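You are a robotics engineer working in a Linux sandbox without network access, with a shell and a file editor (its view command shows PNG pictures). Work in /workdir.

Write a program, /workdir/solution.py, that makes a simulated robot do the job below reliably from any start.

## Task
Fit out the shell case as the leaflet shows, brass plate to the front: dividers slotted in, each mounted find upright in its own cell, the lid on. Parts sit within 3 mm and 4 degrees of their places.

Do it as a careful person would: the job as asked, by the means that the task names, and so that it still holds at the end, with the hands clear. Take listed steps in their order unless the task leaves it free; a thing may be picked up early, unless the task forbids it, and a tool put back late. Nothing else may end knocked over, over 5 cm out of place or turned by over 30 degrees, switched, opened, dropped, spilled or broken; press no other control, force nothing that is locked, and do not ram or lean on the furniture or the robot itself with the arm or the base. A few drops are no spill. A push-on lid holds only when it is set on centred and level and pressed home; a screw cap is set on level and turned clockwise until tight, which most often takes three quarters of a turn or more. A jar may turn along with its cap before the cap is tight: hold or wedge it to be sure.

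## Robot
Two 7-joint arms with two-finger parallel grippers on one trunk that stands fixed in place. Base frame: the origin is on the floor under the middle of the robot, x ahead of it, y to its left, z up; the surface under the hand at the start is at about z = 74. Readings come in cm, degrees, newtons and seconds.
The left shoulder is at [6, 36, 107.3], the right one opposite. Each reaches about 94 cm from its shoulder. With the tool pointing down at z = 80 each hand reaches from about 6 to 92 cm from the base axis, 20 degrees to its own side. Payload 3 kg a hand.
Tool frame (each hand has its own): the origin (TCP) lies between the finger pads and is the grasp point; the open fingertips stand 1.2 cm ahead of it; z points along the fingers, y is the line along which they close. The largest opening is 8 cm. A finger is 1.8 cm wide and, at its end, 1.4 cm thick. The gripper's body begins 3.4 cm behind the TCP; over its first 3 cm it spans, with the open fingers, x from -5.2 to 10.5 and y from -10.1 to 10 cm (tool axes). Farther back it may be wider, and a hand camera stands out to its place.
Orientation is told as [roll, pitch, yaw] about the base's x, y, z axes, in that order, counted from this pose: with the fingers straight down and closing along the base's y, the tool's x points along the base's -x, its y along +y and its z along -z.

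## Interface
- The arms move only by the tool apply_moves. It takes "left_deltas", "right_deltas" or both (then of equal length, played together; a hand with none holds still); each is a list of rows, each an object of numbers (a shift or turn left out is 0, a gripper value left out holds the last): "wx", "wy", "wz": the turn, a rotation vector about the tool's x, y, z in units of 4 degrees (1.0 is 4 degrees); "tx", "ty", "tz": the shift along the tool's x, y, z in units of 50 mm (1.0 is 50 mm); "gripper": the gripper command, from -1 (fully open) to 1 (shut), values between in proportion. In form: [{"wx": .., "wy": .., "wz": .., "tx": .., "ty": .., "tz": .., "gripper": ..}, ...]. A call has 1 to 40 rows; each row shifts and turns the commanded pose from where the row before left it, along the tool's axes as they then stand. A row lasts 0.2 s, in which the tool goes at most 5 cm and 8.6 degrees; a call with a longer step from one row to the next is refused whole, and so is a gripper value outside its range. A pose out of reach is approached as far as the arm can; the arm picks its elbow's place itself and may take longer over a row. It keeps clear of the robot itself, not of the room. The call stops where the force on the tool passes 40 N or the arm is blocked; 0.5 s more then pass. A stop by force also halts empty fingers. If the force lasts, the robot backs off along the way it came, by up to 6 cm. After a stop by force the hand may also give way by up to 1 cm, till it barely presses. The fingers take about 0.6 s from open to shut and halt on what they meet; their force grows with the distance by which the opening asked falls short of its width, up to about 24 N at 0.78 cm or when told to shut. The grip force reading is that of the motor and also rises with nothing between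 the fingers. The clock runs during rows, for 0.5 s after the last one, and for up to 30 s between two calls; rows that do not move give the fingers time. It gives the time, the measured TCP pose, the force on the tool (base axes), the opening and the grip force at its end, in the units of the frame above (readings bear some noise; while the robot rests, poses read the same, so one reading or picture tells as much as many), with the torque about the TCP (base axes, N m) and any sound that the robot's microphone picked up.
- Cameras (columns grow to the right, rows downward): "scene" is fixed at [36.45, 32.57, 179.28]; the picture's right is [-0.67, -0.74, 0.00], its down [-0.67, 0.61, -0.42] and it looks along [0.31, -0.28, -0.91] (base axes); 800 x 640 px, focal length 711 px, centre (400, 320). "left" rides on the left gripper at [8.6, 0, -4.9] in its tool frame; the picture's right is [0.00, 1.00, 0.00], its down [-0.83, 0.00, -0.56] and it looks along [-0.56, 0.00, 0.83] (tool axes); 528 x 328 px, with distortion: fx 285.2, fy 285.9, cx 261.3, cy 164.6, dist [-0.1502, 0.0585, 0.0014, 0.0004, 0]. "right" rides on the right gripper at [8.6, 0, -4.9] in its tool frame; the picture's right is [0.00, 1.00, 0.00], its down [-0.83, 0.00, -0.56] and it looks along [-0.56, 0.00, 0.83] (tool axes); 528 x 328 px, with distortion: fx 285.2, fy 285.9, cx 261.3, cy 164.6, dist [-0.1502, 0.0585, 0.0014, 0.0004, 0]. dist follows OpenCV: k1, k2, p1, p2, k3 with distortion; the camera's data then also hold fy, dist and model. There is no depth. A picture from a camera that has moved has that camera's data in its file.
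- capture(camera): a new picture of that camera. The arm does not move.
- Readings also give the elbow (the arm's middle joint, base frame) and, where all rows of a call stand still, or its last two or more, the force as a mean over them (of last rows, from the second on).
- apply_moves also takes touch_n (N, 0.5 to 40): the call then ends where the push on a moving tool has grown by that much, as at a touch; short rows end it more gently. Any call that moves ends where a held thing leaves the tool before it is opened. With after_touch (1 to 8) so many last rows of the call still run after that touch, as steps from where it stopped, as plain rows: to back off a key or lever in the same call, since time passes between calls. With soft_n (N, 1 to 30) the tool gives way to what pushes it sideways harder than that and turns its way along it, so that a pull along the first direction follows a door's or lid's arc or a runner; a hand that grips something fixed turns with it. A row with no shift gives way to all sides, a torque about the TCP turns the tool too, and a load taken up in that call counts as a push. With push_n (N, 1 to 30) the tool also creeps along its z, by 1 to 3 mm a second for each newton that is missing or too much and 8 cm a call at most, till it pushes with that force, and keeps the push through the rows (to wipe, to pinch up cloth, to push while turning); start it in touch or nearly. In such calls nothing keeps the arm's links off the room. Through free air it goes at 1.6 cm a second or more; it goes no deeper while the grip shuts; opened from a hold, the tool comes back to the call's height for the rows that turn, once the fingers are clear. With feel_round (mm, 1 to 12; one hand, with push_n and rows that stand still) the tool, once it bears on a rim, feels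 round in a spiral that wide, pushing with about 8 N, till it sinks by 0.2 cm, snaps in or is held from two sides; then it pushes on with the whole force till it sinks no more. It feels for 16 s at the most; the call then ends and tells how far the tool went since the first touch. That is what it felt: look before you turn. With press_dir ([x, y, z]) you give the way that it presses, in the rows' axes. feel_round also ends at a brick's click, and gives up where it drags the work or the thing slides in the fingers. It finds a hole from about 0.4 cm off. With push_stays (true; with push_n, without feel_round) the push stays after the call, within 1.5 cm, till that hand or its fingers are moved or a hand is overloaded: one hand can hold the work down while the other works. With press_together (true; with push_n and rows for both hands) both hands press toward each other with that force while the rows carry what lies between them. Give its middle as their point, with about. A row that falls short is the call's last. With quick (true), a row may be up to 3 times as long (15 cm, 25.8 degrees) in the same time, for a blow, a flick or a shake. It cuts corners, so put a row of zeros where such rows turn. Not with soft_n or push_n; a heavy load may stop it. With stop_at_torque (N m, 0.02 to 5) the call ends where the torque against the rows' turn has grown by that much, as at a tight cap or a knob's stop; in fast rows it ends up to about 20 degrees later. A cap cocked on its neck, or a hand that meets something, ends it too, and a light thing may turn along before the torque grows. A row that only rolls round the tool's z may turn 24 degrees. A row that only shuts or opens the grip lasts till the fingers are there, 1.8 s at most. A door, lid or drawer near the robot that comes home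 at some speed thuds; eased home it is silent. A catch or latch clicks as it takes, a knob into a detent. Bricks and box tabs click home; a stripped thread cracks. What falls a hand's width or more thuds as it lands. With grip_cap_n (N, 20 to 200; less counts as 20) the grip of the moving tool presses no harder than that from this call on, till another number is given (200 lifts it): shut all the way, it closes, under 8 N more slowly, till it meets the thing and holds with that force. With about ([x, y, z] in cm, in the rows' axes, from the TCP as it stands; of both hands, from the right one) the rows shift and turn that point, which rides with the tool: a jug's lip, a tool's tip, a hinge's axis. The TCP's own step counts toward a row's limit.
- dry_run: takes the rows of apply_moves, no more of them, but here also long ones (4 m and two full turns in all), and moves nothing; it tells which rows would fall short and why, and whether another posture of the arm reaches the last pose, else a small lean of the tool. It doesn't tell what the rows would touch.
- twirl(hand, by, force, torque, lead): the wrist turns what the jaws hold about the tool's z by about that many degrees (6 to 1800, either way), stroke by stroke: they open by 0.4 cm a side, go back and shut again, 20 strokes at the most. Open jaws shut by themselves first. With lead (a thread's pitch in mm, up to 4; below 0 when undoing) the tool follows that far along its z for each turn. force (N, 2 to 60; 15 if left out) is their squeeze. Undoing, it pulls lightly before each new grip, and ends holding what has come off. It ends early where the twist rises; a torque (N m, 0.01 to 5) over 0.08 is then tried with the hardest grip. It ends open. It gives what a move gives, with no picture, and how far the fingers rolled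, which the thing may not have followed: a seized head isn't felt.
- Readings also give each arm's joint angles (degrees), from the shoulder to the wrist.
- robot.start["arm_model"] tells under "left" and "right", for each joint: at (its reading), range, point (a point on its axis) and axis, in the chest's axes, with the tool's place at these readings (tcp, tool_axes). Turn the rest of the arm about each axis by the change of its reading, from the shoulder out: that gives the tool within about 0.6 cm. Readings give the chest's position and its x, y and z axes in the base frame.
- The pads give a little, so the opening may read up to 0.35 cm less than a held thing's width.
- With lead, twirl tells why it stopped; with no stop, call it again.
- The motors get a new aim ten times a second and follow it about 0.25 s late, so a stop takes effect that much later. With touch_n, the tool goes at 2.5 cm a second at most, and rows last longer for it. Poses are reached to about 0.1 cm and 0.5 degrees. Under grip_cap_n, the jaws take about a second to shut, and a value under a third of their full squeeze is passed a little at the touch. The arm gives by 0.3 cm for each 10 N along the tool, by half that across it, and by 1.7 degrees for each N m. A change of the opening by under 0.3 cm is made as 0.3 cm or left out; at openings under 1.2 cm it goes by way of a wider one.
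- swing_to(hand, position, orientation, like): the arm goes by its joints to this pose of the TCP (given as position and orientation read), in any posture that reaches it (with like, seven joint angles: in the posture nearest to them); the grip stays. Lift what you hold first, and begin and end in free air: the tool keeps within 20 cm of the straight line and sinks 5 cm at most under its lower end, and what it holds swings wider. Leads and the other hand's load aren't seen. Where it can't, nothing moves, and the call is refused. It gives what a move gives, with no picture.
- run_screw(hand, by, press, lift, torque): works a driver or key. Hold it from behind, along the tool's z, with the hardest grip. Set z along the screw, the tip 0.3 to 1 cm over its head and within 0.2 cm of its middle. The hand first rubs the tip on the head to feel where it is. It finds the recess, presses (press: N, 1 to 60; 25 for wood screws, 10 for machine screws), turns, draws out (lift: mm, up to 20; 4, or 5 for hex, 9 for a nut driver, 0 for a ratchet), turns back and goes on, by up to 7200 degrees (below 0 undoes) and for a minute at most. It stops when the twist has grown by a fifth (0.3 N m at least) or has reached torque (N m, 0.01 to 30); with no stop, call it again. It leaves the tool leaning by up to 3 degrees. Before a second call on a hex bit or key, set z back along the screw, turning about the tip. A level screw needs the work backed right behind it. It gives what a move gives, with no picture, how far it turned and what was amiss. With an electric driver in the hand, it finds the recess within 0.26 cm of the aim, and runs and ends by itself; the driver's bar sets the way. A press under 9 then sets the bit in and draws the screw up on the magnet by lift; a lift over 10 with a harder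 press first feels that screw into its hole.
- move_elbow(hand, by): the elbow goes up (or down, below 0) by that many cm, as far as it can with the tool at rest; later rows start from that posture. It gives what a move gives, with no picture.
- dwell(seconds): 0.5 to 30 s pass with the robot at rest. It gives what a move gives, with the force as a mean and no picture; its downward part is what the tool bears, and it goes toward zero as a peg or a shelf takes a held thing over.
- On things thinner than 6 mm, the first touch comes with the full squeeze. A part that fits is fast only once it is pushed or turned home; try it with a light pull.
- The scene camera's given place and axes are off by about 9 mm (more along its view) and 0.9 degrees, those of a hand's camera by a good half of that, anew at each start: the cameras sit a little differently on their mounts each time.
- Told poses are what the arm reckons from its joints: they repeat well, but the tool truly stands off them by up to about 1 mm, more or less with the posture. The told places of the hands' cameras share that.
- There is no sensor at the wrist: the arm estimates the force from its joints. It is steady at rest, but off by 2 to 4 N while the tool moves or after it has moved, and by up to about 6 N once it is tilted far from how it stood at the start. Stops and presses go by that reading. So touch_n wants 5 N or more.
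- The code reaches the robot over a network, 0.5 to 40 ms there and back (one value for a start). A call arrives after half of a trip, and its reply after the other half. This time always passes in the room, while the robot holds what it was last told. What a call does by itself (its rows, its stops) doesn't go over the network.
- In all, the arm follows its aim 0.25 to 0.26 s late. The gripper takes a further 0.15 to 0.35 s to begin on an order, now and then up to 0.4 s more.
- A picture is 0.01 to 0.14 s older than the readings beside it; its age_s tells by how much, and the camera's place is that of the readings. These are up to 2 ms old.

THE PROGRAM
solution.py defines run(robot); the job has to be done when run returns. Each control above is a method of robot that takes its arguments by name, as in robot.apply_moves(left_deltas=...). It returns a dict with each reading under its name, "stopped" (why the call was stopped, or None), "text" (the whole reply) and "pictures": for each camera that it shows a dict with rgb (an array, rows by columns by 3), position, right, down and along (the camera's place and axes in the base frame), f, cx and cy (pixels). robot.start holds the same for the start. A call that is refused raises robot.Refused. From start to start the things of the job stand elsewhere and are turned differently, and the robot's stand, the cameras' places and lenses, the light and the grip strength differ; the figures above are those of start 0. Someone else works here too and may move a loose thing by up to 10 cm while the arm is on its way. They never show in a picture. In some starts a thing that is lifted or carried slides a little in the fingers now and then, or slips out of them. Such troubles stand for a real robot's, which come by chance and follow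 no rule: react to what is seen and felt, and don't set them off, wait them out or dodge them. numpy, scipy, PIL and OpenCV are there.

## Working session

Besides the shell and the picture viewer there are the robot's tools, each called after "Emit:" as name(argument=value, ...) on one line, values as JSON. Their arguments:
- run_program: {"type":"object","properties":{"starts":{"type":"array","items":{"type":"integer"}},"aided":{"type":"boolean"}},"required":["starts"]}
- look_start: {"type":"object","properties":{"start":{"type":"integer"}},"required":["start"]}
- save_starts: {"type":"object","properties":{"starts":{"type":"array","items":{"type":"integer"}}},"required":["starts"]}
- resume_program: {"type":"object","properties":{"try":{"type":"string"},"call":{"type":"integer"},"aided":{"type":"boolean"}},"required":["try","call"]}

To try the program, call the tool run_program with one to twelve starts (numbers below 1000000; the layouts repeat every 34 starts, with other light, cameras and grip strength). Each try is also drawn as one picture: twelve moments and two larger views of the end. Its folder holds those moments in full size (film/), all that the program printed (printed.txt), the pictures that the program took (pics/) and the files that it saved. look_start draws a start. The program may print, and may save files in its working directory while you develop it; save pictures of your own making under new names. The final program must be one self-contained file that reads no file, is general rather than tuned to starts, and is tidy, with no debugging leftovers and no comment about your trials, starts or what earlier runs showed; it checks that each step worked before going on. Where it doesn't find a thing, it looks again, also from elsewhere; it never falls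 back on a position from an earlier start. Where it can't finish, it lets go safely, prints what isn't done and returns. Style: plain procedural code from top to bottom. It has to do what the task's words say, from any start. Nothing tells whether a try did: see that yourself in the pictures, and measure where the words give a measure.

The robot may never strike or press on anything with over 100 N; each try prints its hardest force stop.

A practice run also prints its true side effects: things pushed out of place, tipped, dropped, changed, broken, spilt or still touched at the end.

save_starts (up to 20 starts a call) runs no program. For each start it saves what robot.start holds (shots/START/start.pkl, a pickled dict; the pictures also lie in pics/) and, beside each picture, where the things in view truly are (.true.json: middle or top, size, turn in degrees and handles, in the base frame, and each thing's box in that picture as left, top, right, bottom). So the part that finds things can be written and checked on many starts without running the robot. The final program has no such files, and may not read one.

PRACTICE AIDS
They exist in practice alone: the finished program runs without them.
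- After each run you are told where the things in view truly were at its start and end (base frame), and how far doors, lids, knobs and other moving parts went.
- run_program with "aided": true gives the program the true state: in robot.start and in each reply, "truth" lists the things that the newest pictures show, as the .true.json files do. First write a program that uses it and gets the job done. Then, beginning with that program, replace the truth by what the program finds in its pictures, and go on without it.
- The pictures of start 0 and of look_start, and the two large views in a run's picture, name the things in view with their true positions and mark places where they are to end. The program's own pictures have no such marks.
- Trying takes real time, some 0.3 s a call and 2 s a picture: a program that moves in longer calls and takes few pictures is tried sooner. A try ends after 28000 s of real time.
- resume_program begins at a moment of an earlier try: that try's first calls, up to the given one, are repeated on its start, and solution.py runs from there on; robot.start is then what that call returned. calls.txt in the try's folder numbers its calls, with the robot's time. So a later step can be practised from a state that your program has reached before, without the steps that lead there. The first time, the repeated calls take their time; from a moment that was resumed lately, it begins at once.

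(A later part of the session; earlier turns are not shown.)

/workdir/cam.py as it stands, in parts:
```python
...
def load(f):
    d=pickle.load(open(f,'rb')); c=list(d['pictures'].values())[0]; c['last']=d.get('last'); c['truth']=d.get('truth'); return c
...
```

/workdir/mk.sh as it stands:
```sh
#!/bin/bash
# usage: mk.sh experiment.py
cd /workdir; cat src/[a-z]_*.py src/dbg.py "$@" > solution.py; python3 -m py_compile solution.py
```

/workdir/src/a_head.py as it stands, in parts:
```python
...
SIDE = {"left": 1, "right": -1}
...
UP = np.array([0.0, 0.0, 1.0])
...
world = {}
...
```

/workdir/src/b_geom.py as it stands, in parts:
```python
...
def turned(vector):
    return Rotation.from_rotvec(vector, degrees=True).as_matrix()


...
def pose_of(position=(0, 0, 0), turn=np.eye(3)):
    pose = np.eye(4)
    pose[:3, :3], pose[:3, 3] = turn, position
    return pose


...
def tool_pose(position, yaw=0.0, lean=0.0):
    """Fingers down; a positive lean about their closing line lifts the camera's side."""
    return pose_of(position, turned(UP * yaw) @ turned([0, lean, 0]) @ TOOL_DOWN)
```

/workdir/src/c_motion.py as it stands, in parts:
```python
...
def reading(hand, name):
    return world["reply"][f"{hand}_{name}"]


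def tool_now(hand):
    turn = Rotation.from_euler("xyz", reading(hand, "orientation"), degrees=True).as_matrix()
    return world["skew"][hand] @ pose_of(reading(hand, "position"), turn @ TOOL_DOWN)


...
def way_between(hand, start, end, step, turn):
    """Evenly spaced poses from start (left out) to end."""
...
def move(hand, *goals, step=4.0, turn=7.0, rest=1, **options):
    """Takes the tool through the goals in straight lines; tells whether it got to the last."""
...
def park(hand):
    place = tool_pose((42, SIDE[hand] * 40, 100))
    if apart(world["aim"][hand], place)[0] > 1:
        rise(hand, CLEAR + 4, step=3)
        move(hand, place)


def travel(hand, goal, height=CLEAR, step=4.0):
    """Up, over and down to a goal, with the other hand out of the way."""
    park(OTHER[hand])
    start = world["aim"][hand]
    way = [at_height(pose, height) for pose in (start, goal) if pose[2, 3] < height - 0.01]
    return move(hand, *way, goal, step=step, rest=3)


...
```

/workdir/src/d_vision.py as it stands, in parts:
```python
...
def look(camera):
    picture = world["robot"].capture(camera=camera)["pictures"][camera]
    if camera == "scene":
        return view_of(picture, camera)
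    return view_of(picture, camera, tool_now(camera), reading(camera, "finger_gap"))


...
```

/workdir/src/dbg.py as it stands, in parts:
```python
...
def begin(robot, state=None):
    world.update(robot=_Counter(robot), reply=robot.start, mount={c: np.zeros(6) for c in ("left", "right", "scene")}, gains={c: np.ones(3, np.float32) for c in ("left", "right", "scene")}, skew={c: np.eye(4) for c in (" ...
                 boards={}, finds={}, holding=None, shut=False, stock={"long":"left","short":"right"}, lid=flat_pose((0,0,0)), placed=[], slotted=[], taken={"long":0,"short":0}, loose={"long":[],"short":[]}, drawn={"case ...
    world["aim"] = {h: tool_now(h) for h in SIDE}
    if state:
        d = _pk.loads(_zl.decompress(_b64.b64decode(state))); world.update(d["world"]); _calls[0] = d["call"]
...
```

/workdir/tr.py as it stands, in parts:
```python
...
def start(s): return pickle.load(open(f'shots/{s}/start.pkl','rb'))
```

```bash
cd /workdir && grep -v '^$' runs/044_start42/printed.txt | grep -B3 -A3 "blocked" | grep -v "^   bar\|step\|check_case\|hover\|^MARK slip" | cut -c1-230 | head -30; grep "board slid\|^divider\|Stopped" runs/044_start46/printed.txt | cut -c1-200; grep -h "giver\|taker" runs/044_*/printed.txt | cut -c1-130 | head -24
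```

```text
   ways [0.23, 0.23, 0.21, 0.17, 0.17, 0.15] tilt 91
   at fallen 0.03 left t=556 [66.43 -12.41 76.04 | y -40.81 t 0.07 0.08] F [0.0, 1.0, 0.4] gap 3.62 0.0  
   gripped left t=557 [66.44 -12.42 76.07 | y -40.91 t 0.54 0.32] F [0.0, 0.6, 0.6] gap 2.5 29.0  
EVENT call 348 t=572 right [46.42 -31.24 101.35 | y 50.59 t 12.45 0.29] gap 3.01 stopped in row 9 (right hand): the arm was blocked; the commanded pose is now the measured one []
EVENT call 349 t=574 right [46.66 -30.78 101.26 | y 52.80 t 12.72 0.16] gap 3.01 stopped in row 2 (right hand): the arm was blocked (forearm on something outside); the commanded pose is now the measured one []
EVENT call 350 t=575 right [47.89 -27.97 101.26 | y 65.76 t 16.27 -1.44] gap 3.01 stopped in row 4 (right hand): the arm was blocked; the commanded pose is now the measured one []
EVENT call 351 t=577 right [48.16 -27.50 101.07 | y 68.65 t 16.85 -1.99] gap 3.01 stopped in row 2 (right hand): the arm was blocked; the commanded pose is now the measured one []
   giver 0.04 0.24 left t=580 [47.05 -0.30 98.55 | y 0.05 t -45.20 -0.15] F [-2.5, -0.1, 0.5] gap 2.5 28.9  
   taker 0.05 0.33 right t=671 [57.41 -1.59 98.55 | y -179.65 t 45.00 0.17] F [-0.5, 0.6, -3.1] gap 0.35 28.7  
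board slid left [76.32 34.98 74.00 | y -2.37 t 0.00 0.00] [69.62 35.31 74.00 | y -1.92 t 0.00 0.00] {'case': np.float64(8.936953868241304), 'left': np.float64(6.7012603162365565), 'right': 0.0}
board slid right [77.80 -23.50 74.00 | y 0.08 t 0.00 0.00] [68.85 -23.36 74.00 | y -0.36 t 0.00 0.00] {'case': np.float64(8.936953868241304), 'left': np.float64(6.7012603162365565), 'right': np.float6
divider ('long', (3.1, 0.0), 0.0) left merit 0.27 [79.55 34.96 74.80 | y 177.96 t 0.00 0.00] 2.2 180
divider ('long', (-3.1, 0.0), 0.0) left merit 0.26 [84.41 34.76 74.80 | y 178.13 t 0.00 0.00] 2.2 180
divider ('short', (0.0, 3.5), 90.0) right merit 0.25 [78.77 -23.47 74.80 | y -0.36 t 0.00 0.00] 2.2 180
Stopped: a short divider is out of reach
Stopped: the lid is not on. Not fitted: a short divider, the pink scallop, the green sea glass, the white sand dollar, the brown cockle, the orange starfish, the purple scallop, the blue sea glass, th
   giver 0.03 0.59 right t=574 [48.27 0.33 98.50 | y -0.34 t 45.50 -0.16] F [-1.1, -2.8, 0.6] gap 2.48 32.1  
   taker 0.07 0.49 left t=582 [57.43 1.61 98.59 | y 179.63 t -44.80 -0.15] F [0.7, 2.1, 0.8] gap 0.36 32.4  
   giver 0.08 0.44 right t=896 [60.11 0.29 98.46 | y 179.61 t 45.20 -0.31] F [-0.2, -1.8, 0.4] gap 2.48 32.4  
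   taker 0.08 0.36 left t=903 [50.18 1.52 98.49 | y 0.32 t -45.00 0.08] F [0.9, 1.7, 1.7] gap 0.36 31.8  
   giver 0.04 0.24 left t=580 [47.05 -0.30 98.55 | y 0.05 t -45.20 -0.15] F [-2.5, -0.1, 0.5] gap 2.5 28.9  
   taker 0.05 0.33 right t=671 [57.41 -1.59 98.55 | y -179.65 t 45.00 0.17] F [-0.5, 0.6, -3.1] gap 0.35 28.7  
   giver 0.05 0.42 left t=892 [59.21 -0.29 98.53 | y -179.75 t -44.90 0.25] F [-1.7, -0.6, 1.0] gap 2.5 28.9  
   taker 0.03 0.22 right t=899 [50.12 -1.57 98.55 | y -0.09 t 44.80 -0.07] F [-0.3, 0.6, -3.0] gap 0.35 29.6  
   giver 0.06 0.30 right t=1051 [55.80 0.35 98.54 | y 179.76 t 45.20 -0.08] F [1.2, 1.1, -0.6] gap 2.5 29.3  
   taker 0.10 0.37 left t=1058 [46.50 1.62 98.50 | y 0.18 t -44.70 0.08] F [1.5, 0.2, 1.2] gap 0.35 29.0  
   giver 0.06 0.35 right t=661 [59.21 0.29 98.49 | y -0.06 t 45.00 -0.38] F [-1.4, -1.1, -2.0] gap 2.48 43.6  
   taker 0.08 0.41 left t=668 [50.14 1.58 98.48 | y 0.25 t -45.00 0.25] F [3.0, 0.8, 0.9] gap 0.32 42.8  
   giver 0.05 0.27 right t=827 [46.09 0.31 98.55 | y -0.19 t 45.20 -0.15] F [-0.3, 2.7, -0.7] gap 2.48 42.9  
   taker 0.09 0.24 left t=835 [57.46 1.64 98.53 | y 179.74 t -45.00 0.09] F [1.9, 0.9, -0.9] gap 0.32 43.6  
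   giver 0.06 0.14 left t=434 [60.46 -0.34 98.47 | y -179.94 t -45.10 0.06] F [3.0, 0.3, -1.2] gap 2.48 38.8  
   taker 0.06 0.51 right t=442 [48.96 -1.59 98.51 | y -0.48 t 45.00 0.06] F [1.2, -0.9, 1.0] gap 0.35 39.0  
   giver 0.02 0.16 right t=644 [44.74 0.32 98.54 | y 0.12 t 45.10 -0.01] F [0.4, 1.4, -0.1] gap 2.48 39.2  
   taker 0.08 0.35 left t=651 [53.82 1.56 98.48 | y 179.63 t -45.00 0.06] F [1.0, 2.9, 0.8] gap 0.35 39.1  
   giver 0.08 0.33 right t=715 [43.92 0.35 98.52 | y -179.66 t 45.10 0.16] F [-1.1, 1.6, 0.8] gap 2.5 22.9  
   taker 0.05 0.25 left t=722 [53.89 1.57 98.52 | y 179.76 t -45.10 0.08] F [0.9, 1.2, 1.3] gap 0.36 22.5  
   giver 0.04 0.26 left t=703 [61.94 -0.34 98.55 | y -179.75 t -44.90 -0.09] F [-2.7, -1.2, 0.1] gap 2.46 40.1  
   taker 0.07 0.37 right t=711 [48.92 -1.59 98.51 | y -0.34 t 45.00 0.07] F [-1.9, 0.4, -0.6] gap 0.35 40.2  
   giver 0.05 0.10 left t=571 [44.76 -0.30 98.56 | y 0.03 t -45.00 0.09] F [0.4, 0.1, 1.4] gap 2.51 23.0  
   taker 0.06 0.55 right t=579 [53.83 -1.58 98.61 | y -179.68 t 45.20 -0.30] F [-1.1, 0.2, -0.1] gap 0.37 23.0  
```

```bash
cd /workdir && sed -n 344,353p runs/044_start42/calls.txt | cut -c1-260; ls runs/044_start42 | head -8; ls runs/044_start42/film; grep -v '^$' runs/044_start42/printed.txt | grep -n "FALLEN" | head
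```

```text
344 566.6 s apply_moves
345 567.5 s apply_moves
346 568.4 s apply_moves
347 570.1 s apply_moves
348 572.4 s apply_moves
349 574.1 s apply_moves
350 575.3 s apply_moves
351 577.0 s apply_moves
352 579.7 s apply_moves
353 579.8 s capture
calls.txt
film
film.png
m_drawn.pkl
m_end.pkl
m_looked.pkl
m_shut.pkl
m_slip1.pkl
00_0s.png
01_38s.png
02_88s.png
03_147s.png
04_221s.png
05_306s.png
06_406s.png
07_545s.png
08_707s.png
09_825s.png
10_968s.png
11_1074s.png
56:FALLEN 31 [67.97 19.83 79.28 | y -2.21 t -10.02 14.39]
91:FALLEN 37 [68.33 4.19 76.65 | y 0.40 t 0.18 3.95]
122:FALLEN 43 [84.63 33.08 76.07 | y -3.01 t 0.39 1.88]
157:FALLEN 49 [62.13 4.23 76.62 | y 0.25 t -0.19 4.30]
188:FALLEN 55 [70.15 -15.67 75.15 | y 48.80 t 69.06 -59.89]
229:FALLEN 62 [65.11 7.96 76.55 | y 90.43 t 0.08 0.00]
260:FALLEN 68 [76.74 -17.89 75.91 | y 17.95 t 23.96 -64.43]
290:FALLEN 72 [61.46 -2.47 78.49 | y -26.66 t -49.80 -58.01]
327:FALLEN 79 [64.90 1.13 76.73 | y -89.58 t 2.96 0.17]
```

```bash
cd /workdir && cat > e25.py <<'E'
def run(robot):
    begin(robot)
    for h in SIDE: print(h, reading(h,"position"), reading(h,"orientation"), reading(h,"joint angles"), reading(h,"elbow"))
    look("scene")
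    goal = tool_pose((57.4,-1.6,98.5),180)
    goal = pose_of(goal[:3,3], turned((45,0,0)) @ goal[:3,:3])
    for p in way_between("right", world["aim"]["right"], goal @ pose_of(-9*UP), 3, 7):
        ok = move("right", p)
        print(ok, reading("right","position"), reading("right","orientation"), reading("right","joint angles"), reading("right","elbow"))
        if not ok: look("scene"); break
    print({k:(v["range"] if isinstance(v,dict) and "range" in v else "") for k,v in enumerate(robot.start["arm_model"]["right"]["joints"])} if "arm_model" in robot.start else "")
E
./mk.sh e25.py
```

```text
(no output)
```

Emit:
resume_program(try="044_start42", call=347)

```text
start 42: the program crashed; ended at 578 s after 10 calls; force stops 0; side effects: case short1 is still touched; picture: runs/045_start42/film.png
truly, at the start (base frame, cm): long divider middle [81.6, 33.3, 76.1], turned -93.0 degrees; short divider middle [82.6, -23.5, 76.1], turned -90.0 degrees; long divider middle [86.4, 33.1, 76.1], turned -93.0 degrees; short divider middle [87.4, -23.5, 76.1], turned -90.0 degrees; mounted pink scallop middle [66.2, -29.5, 75.8], turned 179.0 degrees; mounted green sea glass middle [56.5, -6.7, 74.8], turned 119.0 degrees; mounted white sand dollar middle [75.8, -23.5, 75.7], turned -90.0 degrees; mounted brown cockle middle [55.9, -31.3, 75.9], turned -1.0 degrees; mounted orange starfish middle [75.6, -11.7, 75.8], turned -130.0 degrees; mounted purple scallop middle [56.8, -24.7, 75.8], turned 6.0 degrees; mounted blue sea glass middle [75.8, -31.3, 75.6], turned -67.0 degrees; mounted beige whelk middle [65.1, -12.1, 76.1], turned 154.0 degrees; mounted yellow cockle middle [68.3, -23.5, 75.9], turned -113.0 degrees; glazed case lid middle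 [66.6, 34.1, 76.5], turned -93.0 degrees; case lid board middle [71.8, 33.8, 74.8], turned -93.0 degrees; shell case middle [73.8, 4.5, 76.3], turned -90.0 degrees
truly, at the end (base frame, cm): long divider middle [68.3, 4.6, 76.5], turned -90.0 degrees; short divider middle [52.0, -1.0, 97.8], turned 0.0 degrees; long divider middle [62.2, 4.5, 76.5], turned -90.0 degrees; short divider middle [84.0, -23.4, 76.1], turned -90.0 degrees; mounted pink scallop middle [62.9, -29.6, 75.8], turned -180.0 degrees; mounted green sea glass middle [54.8, -13.3, 75.6], turned 105.0 degrees; mounted white sand dollar middle [72.4, -23.5, 75.7], turned -90.0 degrees; mounted brown cockle middle [57.2, -19.7, 75.9], turned -1.0 degrees; mounted orange starfish middle [72.1, -11.7, 75.8], turned -130.0 degrees; mounted purple scallop middle [53.3, -24.8, 75.8], turned 7.0 degrees; mounted blue sea glass middle [72.4, -31.3, 75.6], turned -67.0 degrees; mounted beige whelk middle [61.2, -12.5, 76.1], turned 151.0 degrees; mounted yellow cockle middle [64.9, -23.5, 75.9], turned -113.0 degrees; glazed case lid middle [64.9, 34.2, 76.5], turned -93.0 degrees; shell case middle [65.2, 4.6, 76.3], turned -90.0 degrees; mounted shell board middle [69.4, -23.5, 74.8], turned -90.0 degrees
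left [47.09, -0.3, 98.52] [-45.2, -0.1, 0.1] [-49.5, 20.1, 88.7, 139.1, 52.5, 20.0, -12.7] [19.39, 39.0, 136.9]
right [42.15, -40.2, 99.87] [0.2, 0.2, 0.2] [-132.2, 44.2, 125.4, 154.6, -39.9, 61.7, 24.2] [-1.5, -54.29, 133.3]
True [42.72, -38.98, 100.08] [1.7, 0.0, 6.8] [-128.8, 44.8, 123.8, 153.7, -39.5, 61.9, 18.9] [-0.59, -55.12, 132.99]
True [43.27, -37.8, 100.3] [3.3, -0.9, 13.6] [-125.7, 45.8, 122.1, 153.0, -39.4, 61.6, 13.5] [0.2, -55.99, 132.51]
True [43.9, -36.67, 100.45] [4.9, -1.6, 20.0] [-122.8, 45.7, 120.6, 151.9, -38.2, 61.4, 7.8] [1.29, -56.41, 132.41]
True [44.4, -35.43, 100.66] [5.9, -2.9, 26.9] [-119.6, 46.7, 119.1, 151.0, -38.3, 61.3, 2.5] [2.29, -57.19, 131.91]
True [44.99, -34.24, 100.84] [7.2, -4.8, 33.3] [-116.5, 47.9, 117.2, 150.2, -38.4, 60.9, -2.8] [3.2, -58.0, 131.3]
True [45.56, -33.04, 101.02] [7.7, -6.7, 40.1] [-113.2, 49.0, 115.5, 149.2, -38.6, 60.7, -8.1] [4.39, -58.69, 130.69]
True [46.13, -31.87, 101.19] [8.1, -8.6, 46.3] [-110.1, 50.0, 113.9, 148.1, -38.8, 60.6, -13.1] [5.5, -59.3, 130.2]
EVENT call 9 t=578 right [46.56 -30.93 101.38 | y 52.05 t 13.22 -0.02] gap 3.01 stopped in row 2 (right hand): the arm was blocked; the commanded pose is now the measured one []
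False [46.56, -30.93, 101.38] [8.2, -10.4, 51.3] [-108.1, 50.3, 112.9, 147.4, -38.2, 59.9, -17.7] [6.31, -59.49, 129.9]
Traceback (most recent call last):
  File "solution.py", line 2166, in run
    print({k:(v["range"] if isinstance(v,dict) and "range" in v else "") for k,v in enumerate(robot.start["arm_model"]["right"]["joints"])} if "arm_model" in robot.start else "")
                                                                                              ~~~~~~~~~~~~~~~~~~~~~~~~~~~~~~~~~^^^^^^^^^^
KeyError: 'joints'
```

```bash
cd /workdir && python3 dv.py runs/045_start42 0.9 2 1 2; python3 -c "
import pickle
s=pickle.load(open('shots/0/start.pkl','rb')); 
for k,v in s['arm_model']['right'].items(): print(k,v)" | cut -c1-900
```

```text
at [5.12, -11.06, 4.93, 137.19, 1.15, 53.85, 9.28]
range [[-164.0, 164.0], [-99.0, 99.0], [-164.0, 164.0], [6.0, 174.0], [-164.0, 164.0], [-33.0, 179.0], [-209.0, 119.0]]
point [[6.0, -36.0, 0.0], [6.0, -36.0, 0.0], [-0.04, -36.54, 31.01], [7.93, -35.12, 32.59], [43.31, -29.17, 16.59], [43.31, -29.17, 16.59], [51.99, -27.76, 5.89]]
axis [[0.0, 0.0, 1.0], [-0.0893, 0.996, 0.0], [-0.191, -0.0171, 0.9814], [-0.1729, 0.9848, -0.0165], [0.7968, 0.13, -0.5901], [-0.1612, 0.9869, -0.0003], [-0.0002, -0.0003, -1.0]]
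slides [False, False, False, False, False, False, False]
tcp [51.99, -27.76, -4.11]
tool_axes [[-1.0, 0.0, 0.0002], [0.0, 1.0, -0.0003], [-0.0002, -0.0003, -1.0]]
```

View /workdir/v/a.png

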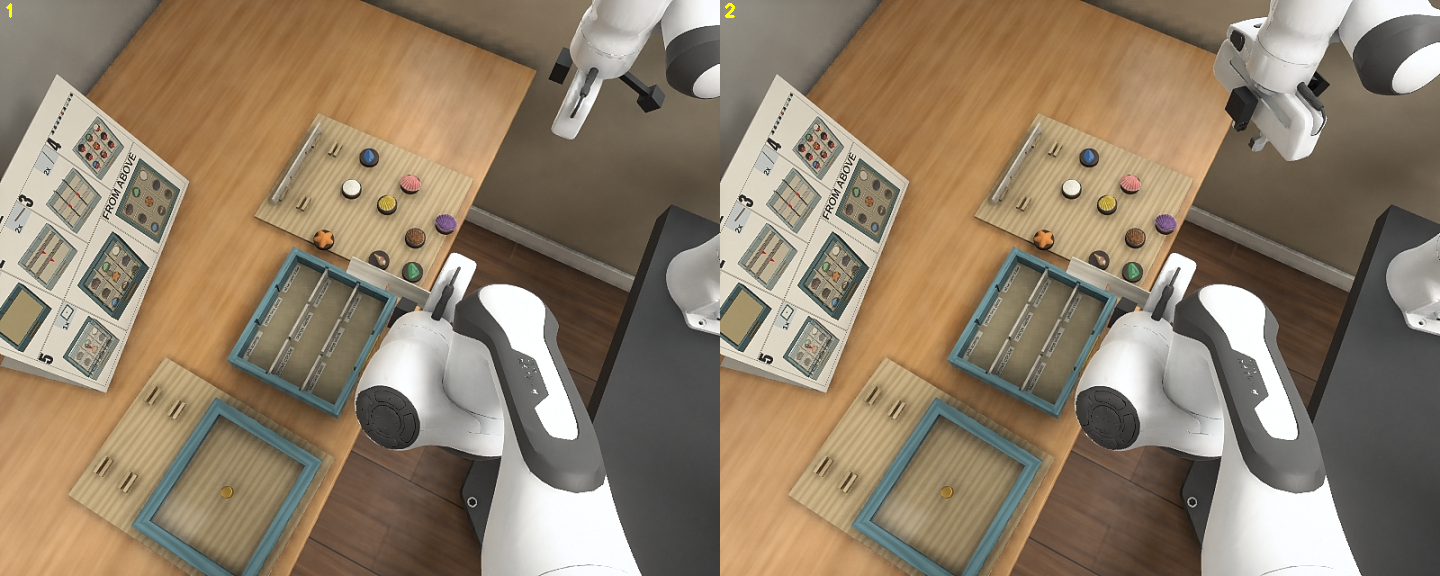

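```bash
cd /workdir && cat > e25.py <<'E'
def run(robot):
    begin(robot)
    def show(h): print(h, reading(h,"position"), reading(h,"orientation"), reading(h,"joint angles"), reading(h,"elbow"), world["reply"]["stopped"], world["reply"]["time"])
    h="right"; show(h)
    world["reply"] = robot.swing_to(hand=h, position=reading(h,"position"), orientation=reading(h,"orientation"), like=[5.1, -11.1, 4.9, 137.2, 1.2, 53.8, 9.3]); show(h)
    print(world["reply"]["text"][:300]); print([k for k in world["reply"]])
    world["aim"][h] = tool_now(h)
    goal = tool_pose((57.4,-1.6,98.5),180)
    goal = pose_of(goal[:3,3], turned((45,0,0)) @ goal[:3,:3])
    move(h, goal @ pose_of(-9*UP), step=3); show(h)
    for k in range(3):
        park(h); show(h)
        travel(h, tool_pose((66,-20,84),140)); show(h)
        travel(h, tool_pose((75,-25,84),-38)); show(h)
        travel(h, tool_pose((52,-35,84),-38)); show(h)
        travel(h, tool_pose((52,-35,84),142)); show(h)
E
./mk.sh e25.py
```

```text
(no output)
```

Emit:
resume_program(try="044_start42", call=347)

```text
start 42: the program ran to its end; ended at 663 s after 20 calls; force stops 0; side effects: case short1 is still touched; picture: runs/046_start42/film.png
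truly, at the start (base frame, cm): long divider middle [81.6, 33.3, 76.1], turned -93.0 degrees; short divider middle [82.6, -23.5, 76.1], turned -90.0 degrees; long divider middle [86.4, 33.1, 76.1], turned -93.0 degrees; short divider middle [87.4, -23.5, 76.1], turned -90.0 degrees; mounted pink scallop middle [66.2, -29.5, 75.8], turned 179.0 degrees; mounted green sea glass middle [56.5, -6.7, 74.8], turned 119.0 degrees; mounted white sand dollar middle [75.8, -23.5, 75.7], turned -90.0 degrees; mounted brown cockle middle [55.9, -31.3, 75.9], turned -1.0 degrees; mounted orange starfish middle [75.6, -11.7, 75.8], turned -130.0 degrees; mounted purple scallop middle [56.8, -24.7, 75.8], turned 6.0 degrees; mounted blue sea glass middle [75.8, -31.3, 75.6], turned -67.0 degrees; mounted beige whelk middle [65.1, -12.1, 76.1], turned 154.0 degrees; mounted yellow cockle middle [68.3, -23.5, 75.9], turned -113.0 degrees; glazed case lid middle [66.6, 34.1, 76.5], turned -93.0 degrees; case lid board middle [71.8, 33.8, 74.8], turned -93.0 degrees; shell case middle [73.8, 4.5, 76.3], turned -90.0 degrees
truly, at the end (base frame, cm): long divider middle [68.3, 4.6, 76.5], turned -90.0 degrees; short divider middle [47.1, 40.0, 99.2], turned 0.0 degrees; long divider middle [62.2, 4.5, 76.5], turned -90.0 degrees; short divider middle [84.0, -23.4, 76.1], turned -90.0 degrees; mounted pink scallop middle [62.9, -29.6, 75.8], turned -180.0 degrees; mounted green sea glass middle [54.8, -13.3, 75.6], turned 105.0 degrees; mounted white sand dollar middle [72.4, -23.5, 75.7], turned -90.0 degrees; mounted brown cockle middle [57.2, -19.7, 75.9], turned -1.0 degrees; mounted orange starfish middle [72.1, -11.7, 75.8], turned -130.0 degrees; mounted purple scallop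 middle [53.3, -24.8, 75.8], turned 7.0 degrees; mounted blue sea glass middle [72.4, -31.3, 75.6], turned -67.0 degrees; mounted beige whelk middle [61.2, -12.5, 76.1], turned 151.0 degrees; mounted yellow cockle middle [64.9, -23.5, 75.9], turned -113.0 degrees; glazed case lid middle [64.9, 34.2, 76.5], turned -93.0 degrees; mounted shell board middle [69.4, -23.5, 74.8], turned -90.0 degrees; case lid board middle [70.1, 33.9, 74.8], turned -93.0 degrees
oint angles: [-49.4, 20.1, 88.6, 139.1, 52.5, 20.0, -12.7]
left_elbow: [19.48, 38.99, 13
['stopped', 'text', 'time', 'left_position', 'left_orientation', 'left_wrist_force', 'left_wrist_torque', 'left_finger_gap', 'left_grasp_force', 'left_joint angles', 'left_elbow', 'right_position', 'right_orientation', 'right_wrist_force', 'right_wrist_torque', 'right_finger_gap', 'right_grasp_force', 'right_joint angles', 'right_elbow', 'chest position', 'chest axes', 'pictures']
right [57.41, -8.0, 104.79] [-45.0, -0.1, 179.9] [25.6, 3.7, -6.1, 124.0, 58.4, 52.1, -198.2] [15.58, -32.39, 138.29] None 581.5
right [41.91, -40.04, 99.94] [0.0, -0.4, -0.2] [-12.9, -27.9, 6.8, 158.0, 4.2, 49.4, -9.4] [-1.21, -33.39, 139.11] None 587.6
right [66.08, -20.12, 83.95] [-0.1, 0.1, 139.7] [-1.1, 32.3, 16.4, 111.2, -14.1, 38.2, -115.7] [29.6, -34.09, 129.8] None 595.6
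right [75.06, -25.14, 83.96] [-0.2, 0.0, -38.3] [22.3, 44.1, -16.1, 90.1, 14.9, 48.0, 38.8] [32.51, -27.59, 124.5] None 601.9
right [52.02, -35.01, 83.9] [0.0, 0.0, -38.3] [25.6, 12.7, -22.5, 144.8, 12.0, 23.8, 30.9] [20.3, -32.61, 136.48] None 604.5
right [52.04, -35.01, 83.98] [0.0, 0.4, 141.6] [-4.8, 11.5, 5.5, 145.2, -3.4, 23.1, -137.7] [20.41, -36.39, 136.6] None 610.8
right [41.92, -39.92, 99.87] [-0.4, 0.0, -0.2] [-16.0, -27.9, 10.3, 157.9, 5.9, 49.8, -10.5] [-0.89, -32.52, 139.01] None 616.8
right [66.17, -20.12, 83.94] [-0.2, 0.2, 139.6] [-3.8, 33.0, 19.1, 110.9, -16.7, 38.5, -114.0] [29.9, -34.9, 129.59] None 621.9
right [75.15, -25.17, 83.96] [-0.1, -0.2, -38.6] [20.6, 43.8, -13.9, 90.1, 12.7, 47.6, 40.4] [32.61, -28.1, 124.63] None 628.2
right [52.02, -35.0, 83.91] [-0.1, -0.1, -38.6] [21.2, 12.3, -18.4, 144.9, 9.2, 23.6, 33.3] [20.4, -33.19, 136.5] None 630.8
right [52.02, -34.96, 83.94] [0.0, 0.2, 141.3] [-8.9, 11.7, 9.4, 145.1, -5.1, 23.2, -136.3] [20.41, -36.9, 136.59] None 637.1
right [42.0, -39.9, 99.88] [-0.2, -0.1, -0.5] [-21.2, -28.4, 15.7, 157.6, 9.5, 50.1, -12.9] [-0.68, -31.0, 138.91] None 643.1
right [66.19, -20.16, 83.83] [-0.1, 0.0, 139.5] [-7.9, 34.1, 23.5, 110.5, -20.6, 39.4, -111.5] [30.2, -35.98, 129.21] None 648.2
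right [75.18, -25.2, 83.94] [-0.1, -0.3, -38.8] [17.6, 43.4, -10.4, 90.2, 9.3, 47.1, 42.4] [32.81, -29.1, 124.7] None 654.6
right [52.07, -34.96, 83.9] [-0.1, -0.2, -38.8] [16.7, 12.1, -14.2, 145.0, 6.9, 23.3, 35.2] [20.39, -33.79, 136.5] None 657.1
right [52.12, -35.02, 83.9] [0.0, 0.1, 141.4] [-13.0, 12.1, 13.2, 144.8, -7.1, 23.5, -135.0] [20.49, -37.39, 136.51] None 663.4
```

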